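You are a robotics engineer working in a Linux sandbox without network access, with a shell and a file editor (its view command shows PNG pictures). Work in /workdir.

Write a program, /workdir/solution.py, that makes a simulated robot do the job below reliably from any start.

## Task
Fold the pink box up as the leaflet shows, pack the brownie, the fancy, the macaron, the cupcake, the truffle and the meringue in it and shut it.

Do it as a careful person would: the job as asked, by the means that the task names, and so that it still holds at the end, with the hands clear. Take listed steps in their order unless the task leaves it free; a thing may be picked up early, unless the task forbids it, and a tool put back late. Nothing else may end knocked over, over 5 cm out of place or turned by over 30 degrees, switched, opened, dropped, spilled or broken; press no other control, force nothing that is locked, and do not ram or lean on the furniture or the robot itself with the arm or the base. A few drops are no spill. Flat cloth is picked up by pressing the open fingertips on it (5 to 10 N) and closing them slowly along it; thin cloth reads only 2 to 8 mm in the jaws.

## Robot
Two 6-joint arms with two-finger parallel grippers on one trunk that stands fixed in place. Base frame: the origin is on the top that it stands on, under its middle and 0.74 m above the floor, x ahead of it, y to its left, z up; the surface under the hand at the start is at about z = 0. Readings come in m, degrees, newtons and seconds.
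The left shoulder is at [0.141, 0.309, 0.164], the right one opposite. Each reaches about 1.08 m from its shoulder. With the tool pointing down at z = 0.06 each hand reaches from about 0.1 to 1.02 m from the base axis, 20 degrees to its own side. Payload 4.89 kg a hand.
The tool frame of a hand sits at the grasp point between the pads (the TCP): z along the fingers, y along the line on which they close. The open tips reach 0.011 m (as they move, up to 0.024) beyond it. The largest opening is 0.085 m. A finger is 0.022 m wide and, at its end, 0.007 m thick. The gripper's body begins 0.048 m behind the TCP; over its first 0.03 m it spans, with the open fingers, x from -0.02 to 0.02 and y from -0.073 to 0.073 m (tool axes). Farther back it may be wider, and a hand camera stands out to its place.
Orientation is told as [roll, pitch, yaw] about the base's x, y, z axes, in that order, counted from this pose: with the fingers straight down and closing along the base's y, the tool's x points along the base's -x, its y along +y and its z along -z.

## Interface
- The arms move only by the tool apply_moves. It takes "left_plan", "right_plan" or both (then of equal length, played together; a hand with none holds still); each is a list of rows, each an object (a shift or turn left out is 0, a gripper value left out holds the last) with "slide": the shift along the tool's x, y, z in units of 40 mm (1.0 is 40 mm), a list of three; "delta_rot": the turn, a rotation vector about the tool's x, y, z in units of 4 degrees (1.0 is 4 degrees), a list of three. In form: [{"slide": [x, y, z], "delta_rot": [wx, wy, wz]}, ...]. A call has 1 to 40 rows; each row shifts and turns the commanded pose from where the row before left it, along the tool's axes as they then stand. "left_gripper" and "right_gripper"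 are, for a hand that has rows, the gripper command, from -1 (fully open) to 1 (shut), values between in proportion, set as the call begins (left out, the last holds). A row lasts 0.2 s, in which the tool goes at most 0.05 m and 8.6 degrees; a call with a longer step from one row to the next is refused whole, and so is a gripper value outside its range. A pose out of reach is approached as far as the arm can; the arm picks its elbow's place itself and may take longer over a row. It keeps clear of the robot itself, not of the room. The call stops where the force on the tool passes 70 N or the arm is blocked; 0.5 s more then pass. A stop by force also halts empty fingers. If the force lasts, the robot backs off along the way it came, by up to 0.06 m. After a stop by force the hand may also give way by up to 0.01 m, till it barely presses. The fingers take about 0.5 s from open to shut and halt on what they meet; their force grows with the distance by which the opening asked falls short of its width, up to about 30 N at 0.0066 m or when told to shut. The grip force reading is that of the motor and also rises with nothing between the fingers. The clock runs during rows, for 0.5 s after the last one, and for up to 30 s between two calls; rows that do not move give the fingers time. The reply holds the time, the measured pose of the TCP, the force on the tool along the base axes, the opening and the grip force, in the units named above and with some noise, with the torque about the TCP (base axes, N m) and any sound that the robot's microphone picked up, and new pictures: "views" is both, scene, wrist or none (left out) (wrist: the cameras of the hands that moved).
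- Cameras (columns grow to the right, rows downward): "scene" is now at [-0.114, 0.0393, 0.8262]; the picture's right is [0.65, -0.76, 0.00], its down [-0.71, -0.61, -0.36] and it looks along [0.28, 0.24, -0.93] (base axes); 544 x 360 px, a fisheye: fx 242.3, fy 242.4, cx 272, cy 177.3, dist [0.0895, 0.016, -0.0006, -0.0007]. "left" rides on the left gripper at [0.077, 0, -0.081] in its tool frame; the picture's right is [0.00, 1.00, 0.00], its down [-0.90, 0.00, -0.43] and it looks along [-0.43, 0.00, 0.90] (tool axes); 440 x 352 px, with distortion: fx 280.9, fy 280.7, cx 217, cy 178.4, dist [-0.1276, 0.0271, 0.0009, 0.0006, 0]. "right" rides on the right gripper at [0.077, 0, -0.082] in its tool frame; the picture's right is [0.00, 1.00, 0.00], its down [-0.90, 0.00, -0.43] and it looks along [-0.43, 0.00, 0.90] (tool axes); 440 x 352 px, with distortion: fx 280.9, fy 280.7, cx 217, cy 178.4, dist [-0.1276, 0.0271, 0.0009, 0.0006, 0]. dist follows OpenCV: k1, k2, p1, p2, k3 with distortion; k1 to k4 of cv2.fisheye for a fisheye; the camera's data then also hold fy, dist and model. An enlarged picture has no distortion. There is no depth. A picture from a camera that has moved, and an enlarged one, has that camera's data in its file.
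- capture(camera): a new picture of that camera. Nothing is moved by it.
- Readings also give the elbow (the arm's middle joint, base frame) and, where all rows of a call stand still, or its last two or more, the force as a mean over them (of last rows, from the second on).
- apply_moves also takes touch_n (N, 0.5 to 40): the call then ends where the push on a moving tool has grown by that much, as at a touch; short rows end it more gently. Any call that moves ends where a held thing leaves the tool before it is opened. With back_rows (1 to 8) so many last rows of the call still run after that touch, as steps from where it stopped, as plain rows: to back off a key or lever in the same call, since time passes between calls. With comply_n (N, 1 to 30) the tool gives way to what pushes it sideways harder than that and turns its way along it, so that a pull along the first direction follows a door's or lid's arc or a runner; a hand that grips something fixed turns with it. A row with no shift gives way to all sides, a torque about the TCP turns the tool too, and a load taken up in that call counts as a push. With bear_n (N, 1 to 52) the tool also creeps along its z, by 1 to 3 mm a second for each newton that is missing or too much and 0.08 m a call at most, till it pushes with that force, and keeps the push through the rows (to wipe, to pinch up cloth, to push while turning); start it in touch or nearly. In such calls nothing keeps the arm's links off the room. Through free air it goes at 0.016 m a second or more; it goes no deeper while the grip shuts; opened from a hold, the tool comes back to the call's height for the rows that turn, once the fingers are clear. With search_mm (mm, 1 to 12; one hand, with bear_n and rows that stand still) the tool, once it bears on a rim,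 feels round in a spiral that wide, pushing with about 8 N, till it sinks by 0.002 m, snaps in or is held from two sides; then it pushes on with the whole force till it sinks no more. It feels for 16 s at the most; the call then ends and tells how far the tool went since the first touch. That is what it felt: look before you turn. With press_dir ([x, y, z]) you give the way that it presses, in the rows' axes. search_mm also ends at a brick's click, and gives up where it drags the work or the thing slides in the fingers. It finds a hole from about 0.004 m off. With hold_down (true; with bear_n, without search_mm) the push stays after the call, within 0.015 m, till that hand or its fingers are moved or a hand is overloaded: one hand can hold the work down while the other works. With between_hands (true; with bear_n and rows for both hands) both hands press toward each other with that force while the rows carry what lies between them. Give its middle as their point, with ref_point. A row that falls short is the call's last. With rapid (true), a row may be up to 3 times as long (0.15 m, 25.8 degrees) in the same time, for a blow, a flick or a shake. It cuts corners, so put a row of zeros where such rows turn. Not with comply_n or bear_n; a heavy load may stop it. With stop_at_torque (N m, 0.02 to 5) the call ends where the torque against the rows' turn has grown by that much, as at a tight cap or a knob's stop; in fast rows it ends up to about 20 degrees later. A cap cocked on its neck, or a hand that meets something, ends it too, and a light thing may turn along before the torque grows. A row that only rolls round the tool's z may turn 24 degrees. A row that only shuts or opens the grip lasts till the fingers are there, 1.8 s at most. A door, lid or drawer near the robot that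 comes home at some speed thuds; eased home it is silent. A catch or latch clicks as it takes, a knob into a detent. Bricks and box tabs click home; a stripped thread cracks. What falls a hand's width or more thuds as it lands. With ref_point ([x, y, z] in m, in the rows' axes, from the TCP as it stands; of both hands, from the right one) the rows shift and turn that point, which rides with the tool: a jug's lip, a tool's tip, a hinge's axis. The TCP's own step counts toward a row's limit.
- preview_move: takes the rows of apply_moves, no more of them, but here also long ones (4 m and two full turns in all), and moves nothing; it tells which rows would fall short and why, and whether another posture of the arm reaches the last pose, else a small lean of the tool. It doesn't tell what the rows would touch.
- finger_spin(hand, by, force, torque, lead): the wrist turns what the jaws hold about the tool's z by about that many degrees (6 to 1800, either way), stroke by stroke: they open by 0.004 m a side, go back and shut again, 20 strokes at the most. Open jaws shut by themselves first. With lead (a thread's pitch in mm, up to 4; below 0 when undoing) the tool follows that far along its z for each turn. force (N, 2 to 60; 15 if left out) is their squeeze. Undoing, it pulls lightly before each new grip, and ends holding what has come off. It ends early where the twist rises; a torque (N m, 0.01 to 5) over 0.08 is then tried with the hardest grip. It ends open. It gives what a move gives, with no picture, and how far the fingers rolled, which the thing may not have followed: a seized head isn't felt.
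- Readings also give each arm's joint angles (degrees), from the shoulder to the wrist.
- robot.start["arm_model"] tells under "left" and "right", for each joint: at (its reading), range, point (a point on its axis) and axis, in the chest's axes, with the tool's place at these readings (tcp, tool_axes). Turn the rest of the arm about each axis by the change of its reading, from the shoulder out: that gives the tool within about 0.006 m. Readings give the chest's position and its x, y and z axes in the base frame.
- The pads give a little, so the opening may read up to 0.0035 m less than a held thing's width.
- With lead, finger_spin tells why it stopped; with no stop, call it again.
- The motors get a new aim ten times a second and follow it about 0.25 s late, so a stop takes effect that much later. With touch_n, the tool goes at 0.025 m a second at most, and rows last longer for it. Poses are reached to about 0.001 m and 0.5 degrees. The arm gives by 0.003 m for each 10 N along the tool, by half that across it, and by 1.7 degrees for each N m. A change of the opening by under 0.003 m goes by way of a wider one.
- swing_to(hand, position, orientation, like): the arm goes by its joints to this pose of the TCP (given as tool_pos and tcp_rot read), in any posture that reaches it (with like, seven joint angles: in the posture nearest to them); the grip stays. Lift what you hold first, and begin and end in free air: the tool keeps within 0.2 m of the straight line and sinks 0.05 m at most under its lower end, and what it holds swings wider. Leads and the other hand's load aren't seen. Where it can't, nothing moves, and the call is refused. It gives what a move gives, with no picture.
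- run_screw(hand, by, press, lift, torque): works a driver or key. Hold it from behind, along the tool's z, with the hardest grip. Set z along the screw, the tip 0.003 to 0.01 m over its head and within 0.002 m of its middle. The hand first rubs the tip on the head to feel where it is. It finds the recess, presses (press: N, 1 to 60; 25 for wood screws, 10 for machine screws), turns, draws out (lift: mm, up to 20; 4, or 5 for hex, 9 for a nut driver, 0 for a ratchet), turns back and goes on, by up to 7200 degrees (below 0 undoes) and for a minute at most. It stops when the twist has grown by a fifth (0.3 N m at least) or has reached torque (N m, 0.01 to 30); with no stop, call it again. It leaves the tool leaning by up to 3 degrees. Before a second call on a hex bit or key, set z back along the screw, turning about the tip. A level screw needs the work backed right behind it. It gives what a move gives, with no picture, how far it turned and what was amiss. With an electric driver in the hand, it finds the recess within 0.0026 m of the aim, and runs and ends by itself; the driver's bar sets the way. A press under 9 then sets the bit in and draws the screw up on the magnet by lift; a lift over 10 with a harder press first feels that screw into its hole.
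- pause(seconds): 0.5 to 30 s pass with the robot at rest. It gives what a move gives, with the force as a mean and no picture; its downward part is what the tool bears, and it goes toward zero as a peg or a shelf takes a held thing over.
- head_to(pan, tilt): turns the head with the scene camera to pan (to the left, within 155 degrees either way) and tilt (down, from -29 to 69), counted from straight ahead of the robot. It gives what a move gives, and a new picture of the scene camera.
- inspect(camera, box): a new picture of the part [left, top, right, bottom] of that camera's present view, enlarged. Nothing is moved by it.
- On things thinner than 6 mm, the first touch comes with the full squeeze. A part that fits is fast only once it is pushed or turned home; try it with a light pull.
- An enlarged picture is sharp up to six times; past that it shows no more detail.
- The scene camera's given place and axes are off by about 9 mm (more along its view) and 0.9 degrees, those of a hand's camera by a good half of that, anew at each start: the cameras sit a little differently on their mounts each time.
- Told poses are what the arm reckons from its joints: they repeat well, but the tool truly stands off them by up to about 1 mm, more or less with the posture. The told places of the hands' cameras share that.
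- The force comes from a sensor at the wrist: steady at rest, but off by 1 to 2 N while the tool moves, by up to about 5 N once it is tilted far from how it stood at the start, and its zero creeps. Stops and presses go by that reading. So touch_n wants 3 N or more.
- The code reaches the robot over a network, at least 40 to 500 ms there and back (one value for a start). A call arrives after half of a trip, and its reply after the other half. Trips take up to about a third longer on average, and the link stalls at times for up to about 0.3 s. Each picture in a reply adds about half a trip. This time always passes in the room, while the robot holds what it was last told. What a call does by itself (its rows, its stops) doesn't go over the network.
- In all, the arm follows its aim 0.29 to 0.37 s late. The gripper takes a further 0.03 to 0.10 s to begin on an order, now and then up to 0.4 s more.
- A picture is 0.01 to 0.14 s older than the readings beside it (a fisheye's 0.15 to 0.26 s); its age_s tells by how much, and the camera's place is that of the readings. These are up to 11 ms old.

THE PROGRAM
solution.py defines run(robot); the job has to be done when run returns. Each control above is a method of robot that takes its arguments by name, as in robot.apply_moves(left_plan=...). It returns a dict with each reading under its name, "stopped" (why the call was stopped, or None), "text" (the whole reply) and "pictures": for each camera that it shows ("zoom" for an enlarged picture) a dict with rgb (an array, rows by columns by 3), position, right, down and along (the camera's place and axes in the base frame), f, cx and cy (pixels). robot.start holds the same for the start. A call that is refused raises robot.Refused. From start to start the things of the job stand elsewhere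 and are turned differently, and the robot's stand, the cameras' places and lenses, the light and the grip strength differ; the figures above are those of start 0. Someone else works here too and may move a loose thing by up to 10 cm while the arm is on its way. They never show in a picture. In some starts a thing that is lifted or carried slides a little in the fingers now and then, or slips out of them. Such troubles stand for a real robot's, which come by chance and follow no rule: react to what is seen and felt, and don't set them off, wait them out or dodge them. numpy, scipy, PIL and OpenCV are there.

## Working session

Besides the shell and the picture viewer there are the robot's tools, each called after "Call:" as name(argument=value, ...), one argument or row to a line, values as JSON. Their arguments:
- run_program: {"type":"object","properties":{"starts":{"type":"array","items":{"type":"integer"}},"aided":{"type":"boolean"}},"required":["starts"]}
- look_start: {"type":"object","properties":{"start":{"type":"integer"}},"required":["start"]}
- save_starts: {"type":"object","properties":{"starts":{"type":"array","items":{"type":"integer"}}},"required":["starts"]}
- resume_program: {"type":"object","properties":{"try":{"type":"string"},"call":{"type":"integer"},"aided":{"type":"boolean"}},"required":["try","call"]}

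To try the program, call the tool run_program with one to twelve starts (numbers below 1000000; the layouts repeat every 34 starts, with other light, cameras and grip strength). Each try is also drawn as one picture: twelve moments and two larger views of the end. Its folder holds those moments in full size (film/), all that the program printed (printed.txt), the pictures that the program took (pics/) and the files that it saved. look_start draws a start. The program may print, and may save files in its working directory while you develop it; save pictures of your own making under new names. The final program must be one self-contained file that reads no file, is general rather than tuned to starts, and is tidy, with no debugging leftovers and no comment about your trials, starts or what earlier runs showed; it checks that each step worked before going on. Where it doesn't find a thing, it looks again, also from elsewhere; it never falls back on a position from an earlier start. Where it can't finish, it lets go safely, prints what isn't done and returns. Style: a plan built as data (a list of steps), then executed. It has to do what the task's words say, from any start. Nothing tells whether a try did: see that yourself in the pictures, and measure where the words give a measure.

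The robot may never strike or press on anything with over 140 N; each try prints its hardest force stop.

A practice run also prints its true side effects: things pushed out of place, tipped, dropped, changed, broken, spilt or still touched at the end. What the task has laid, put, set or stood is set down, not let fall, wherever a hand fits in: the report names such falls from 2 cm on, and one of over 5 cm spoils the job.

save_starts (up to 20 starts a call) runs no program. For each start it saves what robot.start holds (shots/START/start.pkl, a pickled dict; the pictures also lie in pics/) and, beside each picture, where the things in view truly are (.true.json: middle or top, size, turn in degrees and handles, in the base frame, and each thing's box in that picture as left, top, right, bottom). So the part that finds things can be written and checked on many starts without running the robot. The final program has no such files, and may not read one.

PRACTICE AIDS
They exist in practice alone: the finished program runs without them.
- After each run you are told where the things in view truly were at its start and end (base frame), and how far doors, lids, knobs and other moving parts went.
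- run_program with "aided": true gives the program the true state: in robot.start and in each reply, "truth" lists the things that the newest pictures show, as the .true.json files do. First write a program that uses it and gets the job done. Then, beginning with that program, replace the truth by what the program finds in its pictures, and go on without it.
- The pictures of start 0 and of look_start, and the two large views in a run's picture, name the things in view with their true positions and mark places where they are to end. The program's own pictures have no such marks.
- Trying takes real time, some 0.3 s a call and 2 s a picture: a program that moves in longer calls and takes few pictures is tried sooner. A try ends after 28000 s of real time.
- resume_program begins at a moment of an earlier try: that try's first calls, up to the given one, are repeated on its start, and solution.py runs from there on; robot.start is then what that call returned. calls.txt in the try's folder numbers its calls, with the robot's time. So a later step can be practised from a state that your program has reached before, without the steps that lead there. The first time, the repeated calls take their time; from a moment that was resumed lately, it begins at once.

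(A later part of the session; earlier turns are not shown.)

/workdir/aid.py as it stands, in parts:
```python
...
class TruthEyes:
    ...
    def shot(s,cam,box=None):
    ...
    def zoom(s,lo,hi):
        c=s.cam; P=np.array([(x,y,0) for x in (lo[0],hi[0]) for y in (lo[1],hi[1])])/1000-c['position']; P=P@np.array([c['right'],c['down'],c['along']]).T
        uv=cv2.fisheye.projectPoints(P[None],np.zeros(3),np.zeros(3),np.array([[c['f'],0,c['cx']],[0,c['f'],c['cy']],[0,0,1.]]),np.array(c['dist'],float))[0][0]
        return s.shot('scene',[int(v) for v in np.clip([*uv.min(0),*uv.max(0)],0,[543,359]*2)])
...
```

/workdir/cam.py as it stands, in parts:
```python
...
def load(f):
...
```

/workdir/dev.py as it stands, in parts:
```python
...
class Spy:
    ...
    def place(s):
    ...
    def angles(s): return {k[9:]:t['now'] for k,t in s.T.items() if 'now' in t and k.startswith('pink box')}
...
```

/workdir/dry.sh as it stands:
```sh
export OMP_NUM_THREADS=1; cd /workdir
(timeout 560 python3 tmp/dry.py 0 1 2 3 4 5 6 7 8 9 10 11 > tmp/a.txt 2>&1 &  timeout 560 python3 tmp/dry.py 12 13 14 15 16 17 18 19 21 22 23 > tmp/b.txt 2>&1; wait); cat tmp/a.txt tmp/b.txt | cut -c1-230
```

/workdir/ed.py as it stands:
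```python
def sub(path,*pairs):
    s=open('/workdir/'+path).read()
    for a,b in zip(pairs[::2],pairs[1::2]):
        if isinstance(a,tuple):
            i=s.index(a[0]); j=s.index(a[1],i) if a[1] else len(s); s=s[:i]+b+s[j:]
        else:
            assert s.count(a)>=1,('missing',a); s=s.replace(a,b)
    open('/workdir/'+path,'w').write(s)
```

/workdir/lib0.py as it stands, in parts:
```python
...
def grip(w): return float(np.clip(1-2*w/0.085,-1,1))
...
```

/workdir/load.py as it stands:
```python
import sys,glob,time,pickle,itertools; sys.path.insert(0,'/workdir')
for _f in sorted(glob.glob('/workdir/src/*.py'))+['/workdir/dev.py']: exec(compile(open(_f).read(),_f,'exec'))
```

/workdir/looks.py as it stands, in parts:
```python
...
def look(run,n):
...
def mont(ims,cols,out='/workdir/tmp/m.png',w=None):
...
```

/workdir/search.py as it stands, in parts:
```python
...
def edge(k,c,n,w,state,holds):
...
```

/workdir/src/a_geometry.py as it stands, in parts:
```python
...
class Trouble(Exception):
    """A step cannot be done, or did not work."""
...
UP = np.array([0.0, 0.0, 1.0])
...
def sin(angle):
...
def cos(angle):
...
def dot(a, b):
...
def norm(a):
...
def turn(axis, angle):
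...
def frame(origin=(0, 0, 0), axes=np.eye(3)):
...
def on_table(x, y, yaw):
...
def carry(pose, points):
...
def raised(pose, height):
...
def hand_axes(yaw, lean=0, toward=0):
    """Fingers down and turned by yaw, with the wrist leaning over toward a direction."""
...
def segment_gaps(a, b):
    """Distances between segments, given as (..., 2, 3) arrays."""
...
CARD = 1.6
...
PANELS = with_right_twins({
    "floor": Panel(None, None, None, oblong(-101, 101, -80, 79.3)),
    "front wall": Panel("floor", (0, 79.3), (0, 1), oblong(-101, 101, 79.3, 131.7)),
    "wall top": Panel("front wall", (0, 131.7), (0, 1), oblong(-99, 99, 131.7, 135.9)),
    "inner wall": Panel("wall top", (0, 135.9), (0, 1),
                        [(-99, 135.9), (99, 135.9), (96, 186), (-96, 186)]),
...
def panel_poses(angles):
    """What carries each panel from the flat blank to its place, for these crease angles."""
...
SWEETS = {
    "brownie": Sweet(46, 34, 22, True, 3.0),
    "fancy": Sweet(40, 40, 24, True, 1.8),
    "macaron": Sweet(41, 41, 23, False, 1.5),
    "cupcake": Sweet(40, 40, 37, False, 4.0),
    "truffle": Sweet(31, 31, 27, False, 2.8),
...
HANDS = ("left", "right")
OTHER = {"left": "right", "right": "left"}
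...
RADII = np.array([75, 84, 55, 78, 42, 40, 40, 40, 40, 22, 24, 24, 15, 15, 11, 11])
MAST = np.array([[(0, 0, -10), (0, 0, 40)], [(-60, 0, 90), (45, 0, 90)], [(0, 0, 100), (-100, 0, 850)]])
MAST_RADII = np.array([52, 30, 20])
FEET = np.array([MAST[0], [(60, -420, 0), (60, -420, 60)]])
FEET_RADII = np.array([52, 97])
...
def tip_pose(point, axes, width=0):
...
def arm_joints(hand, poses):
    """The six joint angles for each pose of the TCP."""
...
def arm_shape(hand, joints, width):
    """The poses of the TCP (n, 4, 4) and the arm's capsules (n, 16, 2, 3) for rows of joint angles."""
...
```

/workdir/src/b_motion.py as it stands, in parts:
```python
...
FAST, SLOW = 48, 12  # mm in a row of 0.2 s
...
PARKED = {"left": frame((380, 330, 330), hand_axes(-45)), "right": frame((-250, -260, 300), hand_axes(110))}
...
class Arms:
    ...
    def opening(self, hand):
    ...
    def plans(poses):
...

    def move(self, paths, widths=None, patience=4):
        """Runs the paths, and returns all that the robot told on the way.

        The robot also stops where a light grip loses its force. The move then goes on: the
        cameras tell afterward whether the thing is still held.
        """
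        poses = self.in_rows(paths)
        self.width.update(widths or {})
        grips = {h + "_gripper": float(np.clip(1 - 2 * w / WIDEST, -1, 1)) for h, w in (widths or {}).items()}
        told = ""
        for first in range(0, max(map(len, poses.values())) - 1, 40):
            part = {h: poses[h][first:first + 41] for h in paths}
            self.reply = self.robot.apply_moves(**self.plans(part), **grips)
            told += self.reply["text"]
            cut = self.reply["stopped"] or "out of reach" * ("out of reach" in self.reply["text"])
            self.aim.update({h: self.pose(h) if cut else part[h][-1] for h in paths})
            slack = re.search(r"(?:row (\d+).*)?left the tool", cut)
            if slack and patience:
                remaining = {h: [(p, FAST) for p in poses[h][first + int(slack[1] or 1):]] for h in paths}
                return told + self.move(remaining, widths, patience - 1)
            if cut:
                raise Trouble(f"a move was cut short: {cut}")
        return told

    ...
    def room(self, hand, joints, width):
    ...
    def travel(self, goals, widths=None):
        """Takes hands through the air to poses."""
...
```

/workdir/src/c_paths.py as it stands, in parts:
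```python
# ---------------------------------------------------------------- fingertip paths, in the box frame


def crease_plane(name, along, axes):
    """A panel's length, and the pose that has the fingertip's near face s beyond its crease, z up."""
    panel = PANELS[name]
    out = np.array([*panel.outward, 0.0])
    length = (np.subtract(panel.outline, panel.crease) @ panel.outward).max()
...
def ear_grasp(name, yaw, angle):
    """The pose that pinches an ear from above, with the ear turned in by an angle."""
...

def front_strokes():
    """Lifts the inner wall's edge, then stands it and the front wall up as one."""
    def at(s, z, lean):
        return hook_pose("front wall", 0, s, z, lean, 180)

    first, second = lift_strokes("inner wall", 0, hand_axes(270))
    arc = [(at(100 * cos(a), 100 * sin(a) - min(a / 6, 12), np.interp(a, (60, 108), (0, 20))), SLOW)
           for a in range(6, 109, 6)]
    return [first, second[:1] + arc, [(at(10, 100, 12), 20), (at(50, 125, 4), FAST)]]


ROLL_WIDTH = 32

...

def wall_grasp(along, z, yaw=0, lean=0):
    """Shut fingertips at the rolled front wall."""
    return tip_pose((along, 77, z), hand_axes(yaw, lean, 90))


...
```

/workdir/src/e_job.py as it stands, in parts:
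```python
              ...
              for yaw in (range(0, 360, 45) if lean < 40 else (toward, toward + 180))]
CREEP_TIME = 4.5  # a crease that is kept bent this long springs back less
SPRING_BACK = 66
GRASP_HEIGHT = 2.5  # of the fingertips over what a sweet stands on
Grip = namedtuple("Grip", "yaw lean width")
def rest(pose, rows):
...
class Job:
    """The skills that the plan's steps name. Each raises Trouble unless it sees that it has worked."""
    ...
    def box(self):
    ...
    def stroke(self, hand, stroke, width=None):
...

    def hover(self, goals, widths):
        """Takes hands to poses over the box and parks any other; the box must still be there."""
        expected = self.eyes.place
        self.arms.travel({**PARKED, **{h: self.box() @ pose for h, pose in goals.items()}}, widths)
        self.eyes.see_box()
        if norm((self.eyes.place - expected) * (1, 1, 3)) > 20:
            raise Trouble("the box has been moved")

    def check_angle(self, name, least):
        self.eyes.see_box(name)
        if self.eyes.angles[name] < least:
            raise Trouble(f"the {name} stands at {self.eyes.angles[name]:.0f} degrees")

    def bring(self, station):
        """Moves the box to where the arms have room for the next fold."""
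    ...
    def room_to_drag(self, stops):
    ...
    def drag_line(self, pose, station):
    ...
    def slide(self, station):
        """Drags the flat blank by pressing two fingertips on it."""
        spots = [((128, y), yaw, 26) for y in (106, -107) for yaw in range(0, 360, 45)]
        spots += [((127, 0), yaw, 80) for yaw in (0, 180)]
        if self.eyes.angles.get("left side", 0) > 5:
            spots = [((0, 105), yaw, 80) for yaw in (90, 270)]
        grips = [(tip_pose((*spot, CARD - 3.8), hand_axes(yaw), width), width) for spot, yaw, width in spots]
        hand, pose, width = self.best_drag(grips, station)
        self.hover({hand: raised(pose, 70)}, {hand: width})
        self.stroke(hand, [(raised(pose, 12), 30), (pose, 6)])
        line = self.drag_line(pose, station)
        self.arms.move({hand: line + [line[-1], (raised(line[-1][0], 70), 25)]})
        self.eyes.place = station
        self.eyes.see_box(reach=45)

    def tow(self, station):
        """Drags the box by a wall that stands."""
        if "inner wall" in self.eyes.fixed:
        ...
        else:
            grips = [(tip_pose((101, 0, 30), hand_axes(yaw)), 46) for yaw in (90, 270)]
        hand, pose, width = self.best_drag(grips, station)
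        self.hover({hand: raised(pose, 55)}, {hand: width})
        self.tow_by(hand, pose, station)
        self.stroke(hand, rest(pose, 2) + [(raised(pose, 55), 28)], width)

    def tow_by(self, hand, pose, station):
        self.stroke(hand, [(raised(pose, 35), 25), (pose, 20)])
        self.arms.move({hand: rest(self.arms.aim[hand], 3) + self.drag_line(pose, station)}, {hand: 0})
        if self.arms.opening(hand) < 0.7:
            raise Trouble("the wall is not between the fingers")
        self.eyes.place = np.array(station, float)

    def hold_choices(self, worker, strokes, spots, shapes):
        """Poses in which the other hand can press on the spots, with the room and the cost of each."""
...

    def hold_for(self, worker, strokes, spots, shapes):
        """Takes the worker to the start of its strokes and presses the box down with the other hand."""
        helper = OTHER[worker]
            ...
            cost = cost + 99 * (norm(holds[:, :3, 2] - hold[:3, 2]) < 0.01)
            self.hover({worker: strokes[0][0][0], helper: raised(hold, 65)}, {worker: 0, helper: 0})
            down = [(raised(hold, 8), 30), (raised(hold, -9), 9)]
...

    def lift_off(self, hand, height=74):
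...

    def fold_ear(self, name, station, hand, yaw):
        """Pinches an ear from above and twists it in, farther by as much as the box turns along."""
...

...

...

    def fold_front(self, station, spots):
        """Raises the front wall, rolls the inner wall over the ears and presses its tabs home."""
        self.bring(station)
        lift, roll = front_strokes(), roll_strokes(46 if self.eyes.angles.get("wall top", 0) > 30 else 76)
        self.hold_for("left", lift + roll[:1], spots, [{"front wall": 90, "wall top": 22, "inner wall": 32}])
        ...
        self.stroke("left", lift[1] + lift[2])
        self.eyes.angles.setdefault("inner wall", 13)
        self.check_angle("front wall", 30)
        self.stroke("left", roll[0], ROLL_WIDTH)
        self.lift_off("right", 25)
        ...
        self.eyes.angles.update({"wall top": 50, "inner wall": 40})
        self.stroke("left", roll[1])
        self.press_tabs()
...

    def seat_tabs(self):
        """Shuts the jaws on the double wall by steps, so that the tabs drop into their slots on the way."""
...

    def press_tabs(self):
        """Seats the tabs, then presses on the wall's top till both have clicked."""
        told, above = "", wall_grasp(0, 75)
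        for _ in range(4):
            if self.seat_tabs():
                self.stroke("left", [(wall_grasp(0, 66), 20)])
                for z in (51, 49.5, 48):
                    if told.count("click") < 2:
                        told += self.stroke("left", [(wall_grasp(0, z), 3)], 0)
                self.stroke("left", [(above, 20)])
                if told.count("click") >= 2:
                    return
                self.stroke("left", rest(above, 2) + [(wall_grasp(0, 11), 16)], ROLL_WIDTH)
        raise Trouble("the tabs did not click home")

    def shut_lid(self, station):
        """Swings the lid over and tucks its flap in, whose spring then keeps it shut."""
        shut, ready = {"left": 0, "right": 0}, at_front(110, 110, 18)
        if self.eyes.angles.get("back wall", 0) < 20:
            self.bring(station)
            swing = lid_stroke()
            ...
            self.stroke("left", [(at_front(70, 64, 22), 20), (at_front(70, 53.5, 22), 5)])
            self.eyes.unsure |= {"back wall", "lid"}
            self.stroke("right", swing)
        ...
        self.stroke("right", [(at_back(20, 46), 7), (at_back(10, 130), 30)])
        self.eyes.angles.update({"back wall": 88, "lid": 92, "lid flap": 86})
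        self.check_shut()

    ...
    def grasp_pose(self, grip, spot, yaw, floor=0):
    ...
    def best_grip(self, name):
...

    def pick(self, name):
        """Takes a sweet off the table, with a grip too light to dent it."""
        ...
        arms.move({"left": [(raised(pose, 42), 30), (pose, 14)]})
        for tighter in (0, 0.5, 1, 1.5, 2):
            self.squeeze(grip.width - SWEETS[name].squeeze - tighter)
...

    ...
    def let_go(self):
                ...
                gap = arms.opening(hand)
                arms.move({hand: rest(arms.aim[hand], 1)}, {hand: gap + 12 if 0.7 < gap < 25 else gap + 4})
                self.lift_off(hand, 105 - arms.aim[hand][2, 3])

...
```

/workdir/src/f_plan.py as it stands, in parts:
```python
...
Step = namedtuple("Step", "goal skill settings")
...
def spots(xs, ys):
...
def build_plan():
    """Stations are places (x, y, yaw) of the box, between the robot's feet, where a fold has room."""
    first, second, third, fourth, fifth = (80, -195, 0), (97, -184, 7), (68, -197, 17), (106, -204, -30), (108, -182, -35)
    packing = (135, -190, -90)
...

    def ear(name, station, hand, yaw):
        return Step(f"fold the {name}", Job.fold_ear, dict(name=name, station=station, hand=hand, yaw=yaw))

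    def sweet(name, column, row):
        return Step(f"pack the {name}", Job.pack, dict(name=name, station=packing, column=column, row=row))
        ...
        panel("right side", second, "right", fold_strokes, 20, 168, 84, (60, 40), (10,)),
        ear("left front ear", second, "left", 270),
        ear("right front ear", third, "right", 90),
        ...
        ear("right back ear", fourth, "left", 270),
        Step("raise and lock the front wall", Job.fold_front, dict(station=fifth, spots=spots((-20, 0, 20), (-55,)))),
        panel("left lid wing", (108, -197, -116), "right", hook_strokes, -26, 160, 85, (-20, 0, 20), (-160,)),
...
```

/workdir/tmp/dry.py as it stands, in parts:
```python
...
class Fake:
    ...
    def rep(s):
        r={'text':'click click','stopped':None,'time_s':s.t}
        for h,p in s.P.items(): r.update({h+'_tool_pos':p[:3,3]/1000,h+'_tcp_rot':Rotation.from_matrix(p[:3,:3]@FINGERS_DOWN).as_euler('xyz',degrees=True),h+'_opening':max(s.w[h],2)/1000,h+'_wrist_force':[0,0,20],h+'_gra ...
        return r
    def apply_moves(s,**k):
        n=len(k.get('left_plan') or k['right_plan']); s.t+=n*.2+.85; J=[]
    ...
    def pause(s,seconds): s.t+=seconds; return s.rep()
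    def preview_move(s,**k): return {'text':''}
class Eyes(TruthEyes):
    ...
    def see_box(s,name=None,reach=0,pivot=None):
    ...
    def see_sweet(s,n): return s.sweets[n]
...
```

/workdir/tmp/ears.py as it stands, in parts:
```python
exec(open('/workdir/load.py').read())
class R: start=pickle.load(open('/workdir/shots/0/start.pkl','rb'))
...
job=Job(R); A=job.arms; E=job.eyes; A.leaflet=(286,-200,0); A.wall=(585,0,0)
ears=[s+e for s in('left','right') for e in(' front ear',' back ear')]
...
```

View /workdir/tmp/m.png

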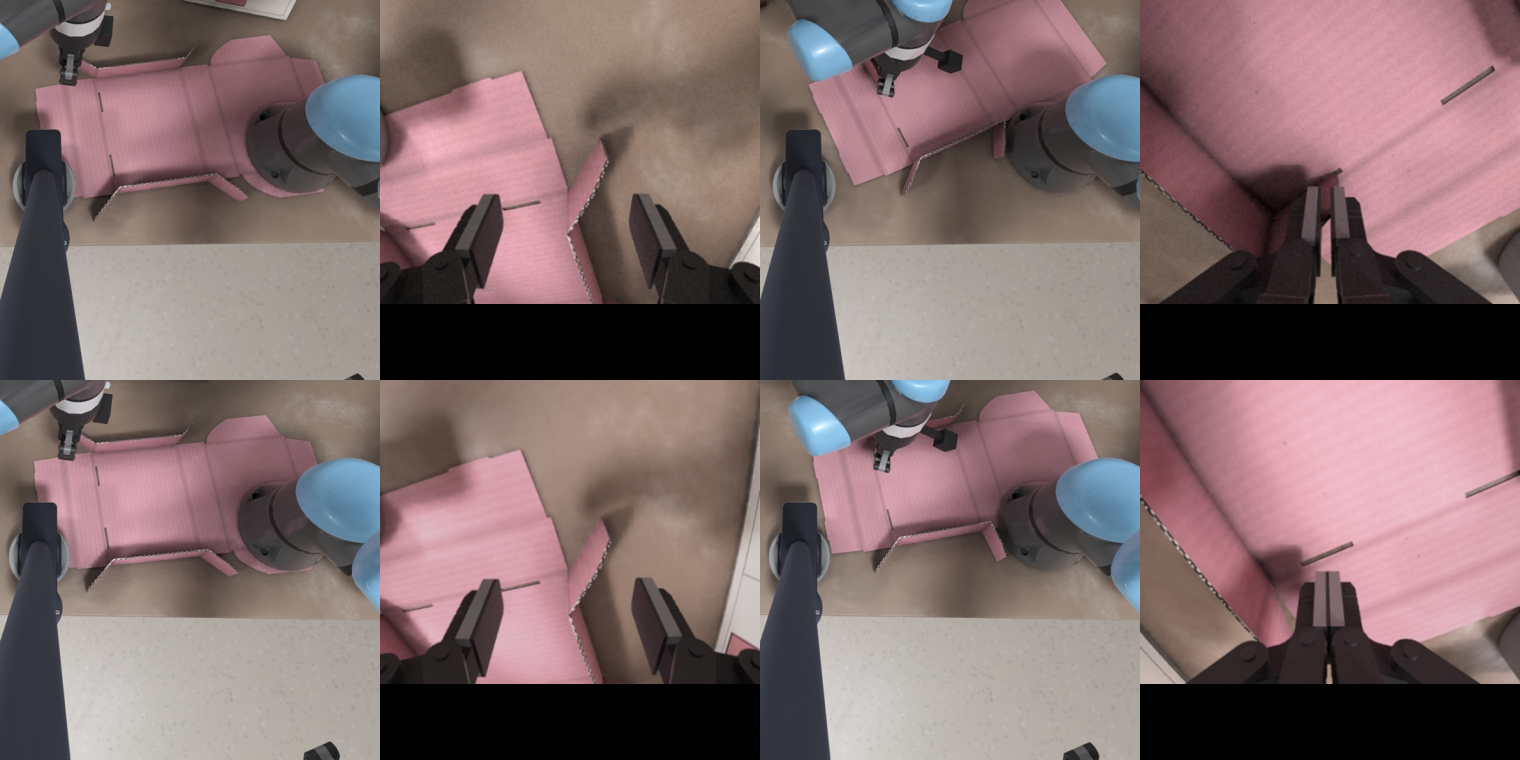

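```bash
cd /workdir && export OMP_NUM_THREADS=1 && python3 - <<'E'
from ed import sub
sub('src/c_paths.py',"def front_strokes():",'''def ear_strokes(name, yaw, start, bend):
    """Goes down astride an ear, twists it in about its crease, and eases it back."""
    def twist(a, b):
        return [(ear_grasp(name, yaw, angle), 20) for angle in np.linspace(a, b, int(abs(b - a) / 8.3) + 2)]

    over, back = twist(start, bend), twist(bend, bend - SPRING_BACK)
    return [[(raised(over[0][0], 40), FAST), over[0]], over, back, [back[-1]] * 2 + [(raised(back[-1][0], 50), 25)]]


def front_strokes():''',
"in the box frame\n\n\n","in the box frame\n\nCREEP_TIME = 4.5  # a crease that is kept bent this long springs back less\nSPRING_BACK = 66\n\n\n")
sub('src/e_job.py',"CREEP_TIME = 4.5  # a crease that is kept bent this long springs back less\nSPRING_BACK = 66\n","",
("    def fold_ear(","    def fold_front"),'''    def fold_ear(self, name, station, hand, yaw, spots):
        """Pinches an ear from above and twists it in."""
        self.bring(station)
        angle = self.eyes.angles[name]
        strokes = ear_strokes(name, yaw, angle + 22 * (angle < 0), 92 + SPRING_BACK + 2 * self.attempt)
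        self.hold_for(hand, strokes, spots, [{}, {name: 45}, {name: 90}, {name: 150}], 64 if angle < 30 else 36)
        self.stroke(hand, strokes[0])
        self.eyes.unsure.add(name)
        self.pinch(hand, name)
        self.stroke(hand, strokes[1])
        self.robot.pause(seconds=CREEP_TIME - 0.5)
        self.stroke(hand, strokes[2])
        self.stroke(hand, strokes[3], 22)
        self.lift_off(OTHER[hand])
        self.check_angle(name, 87)

    def pinch(self, hand, name):
        self.arms.move({hand: rest(self.arms.aim[hand], 1)}, {hand: 0})
        if not 0.7 < self.arms.opening(hand) < 10:
            raise Trouble(f"the {name} is not between the fingers")

''',
'''        self.arms.move({hand: rest(self.arms.aim[hand], 3) + self.drag_line(pose, station)}, {hand: 0})
        if self.arms.opening(hand) < 0.7:
            raise Trouble("the wall is not between the fingers")
        self.eyes.place = np.array(station, float)
''','''        self.pinch(hand, "wall")
        self.arms.move({hand: self.drag_line(pose, station)})
        self.eyes.place = np.array(station, float)
        self.stroke(hand, rest(pose, 2) + [(raised(pose, 55), 28)], width)
        self.eyes.see_box(reach=20)
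''',
'''        self.tow_by(hand, pose, station)
        self.stroke(hand, rest(pose, 2) + [(raised(pose, 55), 28)], width)

    def tow_by(self, hand, pose, station):
''','',
"grips = [(tip_pose((101, 0, 30), hand_axes(yaw)), 46) for yaw in (90, 270)]",
"grips = [(tip_pose((x, y, 30), hand_axes(yaw)), 40) for x in (101, -101) for y in (0, 40, -40)\n                     for yaw in (90, 270)]",
"def hold_for(self, worker, strokes, spots, shapes):","def hold_for(self, worker, strokes, spots, shapes, width=0):",
"{worker: 0, helper: 0})","{worker: width, helper: 0})",
'''        grips = [(tip_pose((*spot, CARD - 3.8), hand_axes(yaw), width), width) for spot, yaw, width in spots]
''','''        off = [norm(carry(self.box() - on_table(*station), (*spot, 0))) for spot, _, _ in spots]
        grips = [(tip_pose((*spot, CARD - 3.8), hand_axes(yaw), width), width)
                 for (spot, yaw, width), far in zip(spots, off) if far > 0.6 * max(off)]
''',
'''"""Drags the flat blank by pressing two fingertips on it."""''','''"""Drags the flat blank by pressing two fingertips on a part that is far out of place."""''')
E
cat > tmp/ears2.py <<'E'
exec(open('/workdir/tmp/ears.py').read().split('for name in [ears')[0])
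def val(name,hand,yaw,st,done,sp):
    E.angles={'left side':90,'right side':90,**{e:92 if e in done else -41 for e in ears}}; E.place=np.array(st,float); S=ear_strokes(name,yaw,-19,160)
    J=arm_joints(hand,job.box()@np.array([p for s in S for p,_ in s])); r=A.room(hand,J,0)[0].min()-999*(np.abs(np.diff(J,axis=0)).max()>90)
    try: H,room,cost=job.hold_choices(hand,S,[s for s in sp if carry(job.box(),(*s,0))[0]>-45],[{},{name:45},{name:90},{name:150}])
    except Trouble: return -99,
    k=(np.minimum(room,45)-cost*.3).argmax(); return round(min(r,room[k])),round(r),(H[k][:3,3]+H[k][:3,2]*24)[:2].round().tolist(),round(np.degrees(np.arccos(-H[k][2,2]))),round(job.room_to_drag([st,st]))
O=[]
if sys.argv[1]=='a':
  for st in itertools.product((45,55,65,75),(-185,-195,-205),(14,18,22,26)):
    a=val(ears[2],'right',90,st,[],spots((30,70),(-190,-140,-105))); b=val(ears[1],'left',270,st,ears[2:3],spots((-80,-55),(0,40,105,125))); O.append((min(a[0],b[0],a[-1]+25),st,a,b))
else:
  for st in itertools.product((40,50,60,70),(-175,-185,-195,-205),(-64,-70,-76,-82)):
    a=val(ears[0],'left',270,st,ears[1:3],spots((0,35,70),(-45,-105))); b=val(ears[3],'right',90,st,ears[:3],spots((-70,0),(110,160))); O.append((min(a[0],b[0],a[-1]+25),st,a,b))
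print(*sorted(O,reverse=True)[:5],sep='\n')
E
(python3 tmp/ears2.py a > tmp/a.txt 2>&1 & python3 tmp/ears2.py b > tmp/b.txt 2>&1; wait); cat tmp/a.txt tmp/b.txt | sed 's/\.0//g; s/, /,/g'
```

```text
(34,(55,-195,18),(40,40,[30,-105],30,13),(34,49,[-55,125],30,13))
(33,(75,-205,14),(35,35,[30,-105],30,13),(33,40,[-80,125],30,13))
(32,(45,-185,18),(34,34,[70,-140],30,22),(32,54,[-55,105],30,22))
(32,(45,-195,18),(43,43,[30,-105],30,22),(32,49,[-55,105],30,22))
(30,(65,-195,18),(37,37,[30,-105],30,5),(38,49,[-80,105],30,5))
(44,(50,-185,-64),(47,59,[-0,-105],45,19),(44,44,[0,160],0,19))
(43,(40,-185,-64),(43,67,[35,-105],45,22),(44,44,[0,160],0,22))
(39,(60,-185,-64),(50,50,[-0,-105],45,14),(43,43,[-70,160],0,14))
(38,(60,-185,-70),(40,56,[-0,-105],45,16),(38,38,[-70,160],0,16))
(36,(60,-175,-64),(50,50,[-0,-105],45,14),(36,36,[-70,160],0,14))
```

```bash
cd /workdir && export OMP_NUM_THREADS=1 && python3 - <<'E'
from ed import sub
sub('src/f_plan.py',
"(68, -197, 17), (106, -204, -30), (108, -182, -35)","(55, -195, 18), (52, -185, -64), (108, -182, -35)",
("    def ear(","    def sweet("),'''    def ear(name, station, hand, yaw, xs, ys):
        return Step(f"fold the {name}", Job.fold_ear, dict(name=name, station=station, hand=hand, yaw=yaw, spots=spots(xs, ys)))

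''',
('        ear("left front ear"','        Step("raise'),'''        ear("right front ear", third, "right", 90, (30, 70), (-105, -140)),
        ear("left back ear", third, "left", 270, (-80, -55), (105, 125)),
        ear("left front ear", fourth, "left", 270, (0, 35), (-105, -45)),
        ear("right back ear", fourth, "right", 90, (-70, 0), (160,)),
''')
sub('src/c_paths.py',("ROLL_WIDTH = 32","def wall_grasp"),'''ROLL_WIDTHS = 32, 20


def roll_strokes(crest):
    """One open finger rolls the inner wall over, close to its creases; the other backs the front wall."""
    def at(s, z, lean, width=ROLL_WIDTHS[0]):
        to_middle = width / 2 * np.array([0, -cos(lean), sin(lean)])
        return tip_pose((0, PANELS["front wall"].crease[1] + s, z) + to_middle, hand_axes(0, lean, 90), width)

    over = [(at(s, min(z, crest), 28), 14) for s, z in ((85, 45), (50, 66), (25, 76), (8, 72), (4, 60))]
    down = [(at(s, min(z, crest), lean, ROLL_WIDTHS[1]), 5) for s, z, lean in
            ((4, 55, 28), (4, 49, 28), (2, 44, 28), (1, 41, 20), (1, 35, 10), (1, 27, 0), (1, 12, 0))]
    return [[(at(125, 110, 28), FAST), (at(130, 32, 28), 32)] + over, down]


''')
sub('src/e_job.py',"roll[0], ROLL_WIDTH)","roll[0], ROLL_WIDTHS[0])",'self.stroke("left", roll[1])','self.stroke("left", roll[1], ROLL_WIDTHS[1])',
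("    def press_tabs(self):","    def shut_lid"),'''    def press_tabs(self):
        """Seats the tabs, then presses on the wall's top till both have clicked."""
        told, above, high = "", wall_grasp(0, 75), wall_grasp(0, 21)
        for _ in range(4):
            if not self.seat_tabs():
                # Tabs that hang over the floor are drawn down by the grip.
                self.stroke("left", [(high, 5)], 8)
                self.stroke("left", rest(high, 4) + [(wall_grasp(0, 9), 2)], 0)
                continue
            self.stroke("left", [(wall_grasp(0, 66), 20)])
            for z in (51, 49.5, 48):
                if told.count("click") < 2:
                    told += self.stroke("left", [(wall_grasp(0, z), 3)], 0)
            self.stroke("left", [(above, 20)])
            if told.count("click") >= 2:
                return
            self.stroke("left", rest(above, 2) + [(wall_grasp(0, 11), 16)], ROLL_WIDTHS[0])
        raise Trouble("the tabs did not click home")

''',
"{hand: gap + 12 if 0.7 < gap < 25 else gap + 4}","{hand: 60 if 0.7 < gap < 25 else gap + 4}")
sub('tmp/dry.py',"max(s.w[h],2)/1000","max(s.w[h]-1,2)/1000")
E
bash dry.sh | sed 's/ lid\[[^]]*\]//' | cut -c1-150;  grep -n "" runs/056_start14/calls.txt | awk '$2>325 && $2<362 {print $1,$2,$4}' | tr '\n' ';' | sed 's/[0-9]*://g; s/apply_moves/a/g; s/preview_move/p/g; s/capture/c/g; s/inspect/i/g'
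```

```text
0 561 14s v8 ready[33,29,24,52]
1 533 12s v8
2 531 11s v8
3 545 11s v8
4 547 10s v8 folding[17,91,352,33] ASIDE
5 531 9s v8
6 537 12s v8
7 534 11s v8
8 534 11s v8
9 540 12s v8
10 525 11s v8
11 536 13s v8
12 538 12s v8
13 540 11s v8 ASIDE
14 555 14s v8
15 532 10s v8
16 530 10s v8
17 549 12s v8
18 531 13s v8
19 537 12s v8
21 552 11s v8 ASIDE
22 525 9s v8
23 542 12s v8 ASIDE
250 328.0 a;251 331.6 pause;252 331.7 i;253 331.8 c;254 334.5 a;255 336.0 a;256 336.1 i;257 336.3 c;258 336.6 p;259 339.7 a;260 339.8 i;261 340.0 c;262 341.3 a;263 344.0 a;264 345.7 a;265 345.9 p;266 351.2 a;267 351.3 i;268 351.4 c;269 351.6 c;270 351.8 p;271 353.3 a;272 360.4 a;
```

```bash
cd /workdir && export OMP_NUM_THREADS=1 && python3 - <<'E'
from ed import sub
sub('src/b_motion.py',"def move(self, paths, widths=None, patience=4):","def move(self, paths, widths=None, patience=4, **options):","**self.plans(part), **grips)","**self.plans(part), **grips, **options)","widths, patience - 1)","widths, patience - 1, **options)")
sub('src/e_job.py',("    def hover(self","    def check_angle"),'''    def hover(self, goals, widths):
        """Takes hands to poses over the box and parks any other."""
        self.arms.travel({**PARKED, **{h: self.box() @ pose for h, pose in goals.items()}}, widths)
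        self.check_place()

    def check_place(self):
        expected = self.eyes.place
        self.eyes.see_box()
        if norm((self.eyes.place - expected) * (1, 1, 3)) > 20:
            raise Trouble("the box has been moved")

''',
'''        self.stroke(hand, [(raised(pose, 35), 25), (pose, 20)])
''','''        for height in (30, 0):
            self.stroke(hand, [(raised(pose, height), 14)])
            self.check_place()
''',"see_box(reach=20)","see_box()","see_box(reach=45)","see_box()",
'''        angle = self.eyes.angles[name]
''','''        self.eyes.see_box(name)
        angle = self.eyes.angles[name]
''',
'''        self.eyes.unsure.add(name)
        self.pinch(hand, name)
''','''        self.check_place()
        self.eyes.unsure.add(name)
        self.pinch(hand, name)
''',
'''self.eyes.unsure |= {"back wall", "lid"}''','''self.eyes.unsure.add("lid")''',
'''        self.eyes.angles.setdefault("inner wall", 13)\n''','',
("    def pick(self","        for tighter in"),'''    def approach(self, name):
        """Brings the open fingers down round a sweet, and starts over if it is moved meanwhile."""
        arms = self.arms
        for _ in range(5):
            grip = self.best_grip(name)
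            spot = first = self.eyes.sweets[name]
            arms.travel({**PARKED, "left": raised(self.grasp_pose(grip, spot, grip.yaw), 70)}, {"left": grip.width + 18})
            for slack, height, pace in ((25, SWEETS[name].height + 4, 14), (9, 0, 2), (9, None, None)):
                found = self.eyes.see_sweet(name)
                if found is None or norm(found[:2] - spot[:2]) > slack:
                    break
                if height is None:
                    return grip, arms.aim["left"], spot
                spot = found
                pose = raised(self.grasp_pose(grip, spot, grip.yaw + (spot[2] - first[2] + 45) % 90 - 45), height)
                across = raised(pose, arms.aim["left"][2, 3] - pose[2, 3])
                arms.move({"left": [(across, 14), (pose, pace), (pose, pace)]}, **({} if height else {"touch_n": 3.5}))
            self.lift_off("left", max(95 - arms.aim["left"][2, 3], 1))
        raise Trouble(f"the {name} does not stay where it was seen")

    def pick(self, name):
        """Takes a sweet off the table, with a grip too light to dent it."""
        arms = self.arms
        grip, pose, found = self.approach(name)
''')
E
cat > src/d_eyes.py <<'E'
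# ---------------------------------------------------------------- pictures


class Picture:
    """An undistorted picture, with its camera's pose and the robot's capsules at that moment."""

    def __init__(self, camera, shot, capsules, radii):
        self.camera = camera
        self.lens = np.array([[shot["f"], 0, shot["cx"]], [0, shot.get("fy") or shot["f"], shot["cy"]], [0, 0, 1]])
        self.rgb = np.float32(shot["rgb"])
        if np.any(shot.get("dist")):
            self.rgb = cv2.undistort(self.rgb, self.lens, np.array(shot["dist"]))
        axes = np.transpose([shot["right"], shot["down"], shot["along"]])
        self.pose = self.told = frame(np.multiply(shot["position"], 1000), axes)
        own = segment_gaps(capsules, self.pose[:3, 3] + np.outer((0, 1), UP)) < radii + 4
        self.capsules, self.radii = capsules[~own], radii[~own]

    def mount(self, error):
        """Corrects the camera's pose by a shift and a turn."""
        axes = np.eye(3) if self.camera == "scene" else self.told[:3, :3]
        self.pose = frame(self.told[:3, 3] + axes @ error[:3], turn(axes @ error[3:], 1) @ self.told[:3, :3])
        return self

    def local(self, points):
        return (points - self.pose[:3, 3]) @ self.pose[:3, :3]

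    def pixels(self, points):
        seen = self.local(points) @ self.lens.T
        return seen[..., :2] / np.maximum(seen[..., 2:], 1)

    def rays(self, pixels):
        """The ways from the camera through pixels, scaled to a depth of 1."""
        return np.insert(pixels, 2, 1, -1) @ (self.pose[:3, :3] @ np.linalg.inv(self.lens)).T

    def points(self, pixels, height=0):
        rays = self.rays(pixels)
        return self.pose[:3, 3] + rays * (self.pose[2, 3] - height) / np.maximum(-rays[..., 2:], 0.05)

    def shows(self, points):
        """Whether points lie in the picture, and not behind the robot."""
        pixels = self.pixels(points)
        shown = (pixels > 4).all(-1) & (pixels < np.array(self.rgb.shape[1::-1]) - 5).all(-1)
        lines = np.stack(np.broadcast_arrays(self.pose[:3, 3], points[shown]), 1)
        shown[shown] = (segment_gaps(lines[:, None], self.capsules) > self.radii).all(1)
        return shown

    def grid(self, step):
        rows, columns = self.rgb.shape[:2]
        return np.stack(np.meshgrid(np.arange(0, columns, step), np.arange(0, rows, step)), -1) + (step - 1) / 2

    def unhidden(self, height):
        """For each pixel, how far it sees past the robot down to this height: from 0 to 1."""
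        return cv2.resize(np.float32(self.shows(self.points(self.grid(8), height))), self.rgb.shape[1::-1])

    def depths(self, pixels, outlines):
        """At what depth each pixel meets the nearest of these flat, convex outlines."""
        corners, rays = outlines - self.pose[:3, 3], self.rays(pixels)
        fans = np.cross(corners, np.roll(corners, -1, 1))
        normals = fans.sum(1)
        heights = dot(normals, corners[:, 0])
        inside = ((fans * np.sign(heights)[:, None, None]) @ rays.T >= 0).all(1)
        return np.where(inside, heights[:, None] / (normals @ rays.T + 1e-9), np.inf).min(0)


def read(image, pixels):
    """The values of an image at an (n, m, 2) array of pixels; 0 outside it."""
    return cv2.remap(image, np.float32(pixels), None, cv2.INTER_LINEAR)


def pinkness(rgb):
    """About 0 on the table and on the robot, and over PINK on the card."""
    return np.log(rgb + 12) @ np.float32([1, -2, 1])


# ---------------------------------------------------------------- finding the box

PINK = 0.24
MOUNT_ERROR = {"scene": np.repeat([7, 0.6], 3), "left": np.repeat([3.5, 0.35], 3), "right": np.repeat([3.5, 0.35], 3)}
Match = namedtuple("Match", "picture chosen faces pixels normals scale support")


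def on_card(point, panels=PANELS.values()):
    return any(cv2.pointPolygonTest(np.float32(p.outline), tuple(map(float, point)), False) >= 0 for p in panels)


def rim_samples():
    """Along all outlines: the panel's number, a point, the way out of the panel, and whether it is a cut edge."""
    samples = []
    for number, panel in enumerate(PANELS.values()):
        corners = np.array(panel.outline, float)
        for a, b in zip(corners, np.roll(corners, -1, 0)):
            out = np.array([b[1] - a[1], a[0] - b[0]]) / norm(b - a)
            count = int(norm(b - a) / (6 if "ear" in list(PANELS)[number] else 11))
            for point in a + np.outer((np.arange(count) + 0.5) / max(count, 1), b - a):
                samples.append((number, (*point, 0, 1), (*out, 0, 0), not on_card(point + out)))
    return [np.array(column) for column in zip(*samples)]


def face_samples():
    samples = [(number, (x, y, 0, 1)) for number, panel in enumerate(PANELS.values())
               for x in range(-138, 139, 23) for y in range(-320, 186, 22) if on_card((x, y), [panel])]
    return [np.array(column) for column in zip(*samples)]


RIM_PANEL, RIM_POINT, RIM_OUT, RIM_CUT = rim_samples()
FACE_PANEL, FACE_POINT = face_samples()
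CORNERS = np.array([[(*p.outline[min(i, len(p.outline) - 1)], 0, 1) for i in range(7)] for p in PANELS.values()])


def box_poses(place, angles):
    return (on_table(*place) @ np.array(list(panel_poses(angles).values())))[:, :3]


def each(poses, vectors):
    return np.einsum("nij,n...j->n...i", poses, vectors)


def match_rim(picture, poses, reach):
    """Looks across each edge of the model that should show, up to reach mm off, for where the pink ends."""
    frames = poses[RIM_PANEL]
    middles, outs = each(frames, RIM_POINT), each(frames, RIM_OUT)
    sight = picture.pose[:3, 3] - middles
    faces = RIM_POINT + np.outer(np.sign(dot(sight, frames[:, :, 2])), (0, 0, CARD / 2, 0))
    points = each(frames, faces)
    pixels, depth = picture.pixels(points), np.maximum(picture.local(points)[:, 2], 1)
    normals = (picture.pixels(points + np.cross(frames[:, :, 2], outs)) - pixels)[:, ::-1] * (1, -1)
    normals *= (np.sign(dot(normals, picture.pixels(points + outs) - pixels)) / (norm(normals) + 1e-9))[:, None]
    scale = picture.lens[0, 0] / depth
    inner, at, outer = (picture.depths(pixels + normals * (side * (1 + scale))[:, None], each(poses, CORNERS))
                        for side in (-1, 0, 1))
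    cut_shows = RIM_CUT & (CARD * scale * dot(outs, sight) / norm(sight) > 0.7) & (reach < 8)
    chosen = (depth > 50) & (at > depth - 3) & (inner > depth - 25) & np.isfinite(inner) & (np.isinf(outer) | cut_shows)
    chosen[chosen] = picture.shows(points[chosen])
    faces, pixels, normals, scale = faces[chosen], pixels[chosen], normals[chosen], scale[chosen]
    if not chosen.any():
        return Match(picture, chosen, faces, pixels, normals, scale, scale)
    step = np.maximum(reach * scale / 12, 0.5)[:, None]
    offsets = np.arange(-15, 16) * step
    colours = read(picture.rgb, pixels[:, None] + normals[:, None] * offsets[..., None])
    colours = cv2.blur(colours, (3, 1))
    pink, tint = pinkness(colours), colours @ (1, -2, 1)
    before, after = np.maximum(pink[:, :-6], pink[:, 1:-5]), np.minimum(pink[:, 5:-1], pink[:, 6:])
    evidence = np.clip((1 - after / np.maximum(before, PINK) - 0.12) / 0.25, 0, 1) * (before > PINK)
    slope = np.where(np.isinf(outer[chosen, None]), tint[:, 1:-3] - tint[:, 3:-1], pink[:, 1:-3] - pink[:, 3:-1])
    left, peak, right = slope[:, :-2], slope[:, 1:-1], slope[:, 2:]
    found = offsets[:, 3:-3] + step * np.clip((right - left) / (4 * peak - 2 * left - 2 * right + 1e-6), -0.5, 0.5)
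    merit = evidence * (peak >= np.maximum(left, right)) * np.exp(-2 * (found / (reach * scale[:, None])) ** 2)
    best = found[np.arange(len(found)), merit.argmax(1)]
    return Match(picture, chosen, faces, pixels + normals * best[:, None], normals, scale, merit.max(1))


def misfit(matches, poses):
    """How far, in mm, the model's edges lie off those that were found."""
    return np.concatenate([
        dot(m.picture.pixels(each(poses[RIM_PANEL[m.chosen]], m.faces)) - m.pixels, m.normals) / m.scale * (m.support > 0.15)
        for m in matches])


def agreement(pictures, place, angles):
    """Counts each edge point that is seen where it should be for the model, and each missing one against it."""
    poses = box_poses(place, angles)
    return sum((match_rim(picture, poses, 3.5).support - 0.4).sum() for picture in pictures)


def fit_rim(pictures, model, values, spreads, reaches):
    """Tunes the values that model(values) turns into the panels' poses, till the edges fit the pictures."""
    start = values
    for reach in reaches:
        poses = model(values)
        matches = [match_rim(picture, poses, reach) for picture in pictures]

        def errors(values):
            off = misfit(matches, model(values))
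            return np.append(off / (1 + (5 * off / reach) ** 2) ** 0.35, (values - start) / spreads)

        values = least_squares(errors, values, x_scale=spreads, ftol=1e-3, max_nfev=8).x
    return values


def fit_box(pictures, place, angles, free=(), reaches=(12, 6, 3)):
    """The place, and the angles with those of the free creases tuned, that fit the pictures best."""
    def tuned(values):
        return values[:3], {**angles, **dict(zip(free, values[3:]))}

    values = np.array([*place, *(angles[name] for name in free)], float)
    spreads = np.array([15, 15, 5] + [5] * len(free), float)
    return tuned(fit_rim(pictures, lambda v: box_poses(*tuned(v)), values, spreads, reaches))


def search_box(picture, angles, yaws):
    """The place near the robot where the box would cover most pink and least else."""
    pink = pinkness(cv2.GaussianBlur(picture.rgb, (0, 0), 1.5)) > PINK
    value = cv2.GaussianBlur(np.float32(np.where(pink, 1, -picture.unhidden(0))), (0, 0), 4)
    shifts = np.array([(x, y, 0) for x in range(-110, 300, 12) for y in range(-380, -20, 12)])
    scores = np.array([read(value, picture.pixels(each(box_poses((0, 0, yaw), angles)[FACE_PANEL], FACE_POINT)
                                                  + shifts[:, None])).sum(1) for yaw in yaws])
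    row, column = np.unravel_index(scores.argmax(), scores.shape)
    return np.array([*shifts[column, :2], yaws[row]], float)


def likely_shapes(name):
    """The crease angles that a panel, with what hangs on it, may have once it has been worked on."""
    if name.endswith("side"):
        return [{name: a, name[:-4] + "front ear": ears, name[:-4] + "back ear": ears}
                for a in range(0, 103, 3) for ears in ((0, -20, -41) if a > 55 else (0,))]
    if name == "front wall":
        return [{name: a, "wall top": top, "inner wall": inner} for a in range(0, 91, 2)
                for top, inner in ((0, 0), (1, 11), (45, 45))]
    if name == "lid":
        ajar = [(wall, lid) for wall in (20, 30, 40, 45, 50, 55, 65, 75, 84) for lid in range(0, 70, 4)]
        return ([{"back wall": wall, "lid": lid, "lid flap": 50} for wall, lid in [(0, 0)] + ajar]
                + [{"back wall": 88, "lid": lid, "lid flap": 87} for lid in range(93, 77, -2)])
    return [{name: a} for a in range(-84 if name.endswith("ear") else 0, 112, 3)]


E
cat > tmp/p0.py <<'E'
exec(open('/workdir/load.py').read())
from looks import look,looks,mont
def bodies(p):
    C=[arm_shape(h,arm_joints(h,p['poses'][h]),p['widths'][h])[1][0] for h in HANDS]
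    return np.concatenate(C+[MAST,FEET]),np.concatenate([RADII+2,RADII+2,MAST_RADII,FEET_RADII])
def P(p): return Picture(p['cam'],p,*bodies(p))
def calib(pics,place):
    cams=list(MOUNT_ERROR)
    def model(v):
        for p in pics: p.mount(v[3:].reshape(3,6)[cams.index(p.camera)])
        return box_poses(v[:3],{})
    v=fit_rim(pics,model,np.append(place,np.zeros(18)),np.concatenate([(50,50,10),*MOUNT_ERROR.values()]),(35,20,10,5,3,3)); model(v)
    return v[:3],dict(zip(cams,v[3:].reshape(3,6)))
def draw(p,place,angles,k=2):
    im=cv2.resize(p.rgb.clip(0,255).astype(np.uint8),None,fx=k,fy=k); poses=box_poses(place,angles); m=match_rim(p,poses,3.5)
    for q,s in zip(p.pixels(each(poses[RIM_PANEL[m.chosen]],m.faces)),m.support): cv2.circle(im,tuple(int(round(v)) for v in (q+.5)*k-.5),2,(0,255,0) if s>.6 else (255,255,0) if s>.25 else (255,0,0),-1)
    return im
RUNS=['046_start3','049_start12','049_start17']+['056_start%d'%n for n in (0,3,4,13,14,19,21)]
E
cat > tmp/p1.py <<'E'
exec(open('/workdir/tmp/p0.py').read()); CAL={}
for r in RUNS:
    L=[look(r,n) for n in range(1,14 if r!='056_start14' else 26)]; d=[d for d in L if d['tag']=='calib'][0]; pics=[P(p) for p in d['pics']]; t=time.time()
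    s=P(L[0]['pics'][1]); p0=fit_box([s],search_box(s,{},np.arange(-180,180,4)),{})[0]; t1=time.time()
    g=fit_box(pics[-1:],search_box(pics[-1],{},np.arange(-20,21,4)),{})[0]; t2=time.time(); pl,CAL[r]=calib(pics,g)
    print(r,p0-L[0]['place'],g-d['place'],pl-d['place'],round(agreement(pics,pl,{})),CAL[r]['left'],f'{t1-t:.1f} {t2-t1:.1f} {time.time()-t2:.1f}')
pickle.dump(CAL,open('/workdir/tmp/cal.pkl','wb')); mont([draw(p,pl,{}) for p in (pics[0],pics[2],pics[-1])],3,w=660)
E
python3 tmp/p1.py | tr -s ' '
```

```text
046_start3 [-8.6 -1.4 0.8] [-10. -5.5 1.4] [1. 1.8 0.5] 206 [ 1. -0.1 2.3 -0. 0.1 -0.2] 1.1 0.2 0.4
049_start12 [10.2 0.2 -0.2] [9.1 1.2 0.7] [-1. 1.6 0.8] 196 [ 0.7 -0. -0.1 -0.1 -0.1 0. ] 1.2 0.2 0.4
049_start17 [-2.3 1.5 -1.5] [-6.5 -0.8 -0.6] [ 0.7 1. -0.8] 144 [ 2.7 -1.6 -4.7 0. 0.5 -0.3] 1.0 0.2 0.4
056_start0 [0.5 6.5 0.6] [0.9 7.4 0.5] [1.6 0.9 0.5] 199 [-2.2 -1.5 -7.2 -0.5 0.4 0.3] 1.0 0.2 0.4
056_start3 [-9. -1.7 0.6] [-10.2 -6. 1.6] [0.8 1.4 0.7] 209 [ 1.2 -0. 2. -0. 0. -0.2] 1.0 0.1 0.4
056_start4 [-2.2 4.2 -0.7] [-2.3 4.6 -0.3] [-0.6 0.2 0.3] 206 [-1.4 -3.3 6.6 -0.6 0.9 0.3] 1.0 0.2 0.4
056_start13 [-18.9 -10.6 -0.2] [-19.6 -7.3 0.5] [-0.4 1.8 0.5] 206 [ 3.5 5.1 4.3 -0.1 -0.2 0.3] 1.0 0.2 0.4
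056_start14 [12.6 10.9 -0.1] [13.8 12.7 -0.2] [-0.5 2. -0.7] 152 [-0.4 0.9 -2.1 0.1 0. -0. ] 1.1 0.2 0.4
056_start19 [3.1 3.2 1. ] [1. 1.1 0.9] [0.2 0.8 0.3] 214 [ 3.3 -0.5 -2.9 -0.3 0. 0.2] 1.0 0.2 0.3
056_start21 [-1.5 -1.6 0. ] [ 0.4 -2.7 0.1] [1.2 0.7 0. ] 197 [ 4.9 -1.8 8.9 0.2 0.1 -0.1] 0.9 0.2 0.4
```

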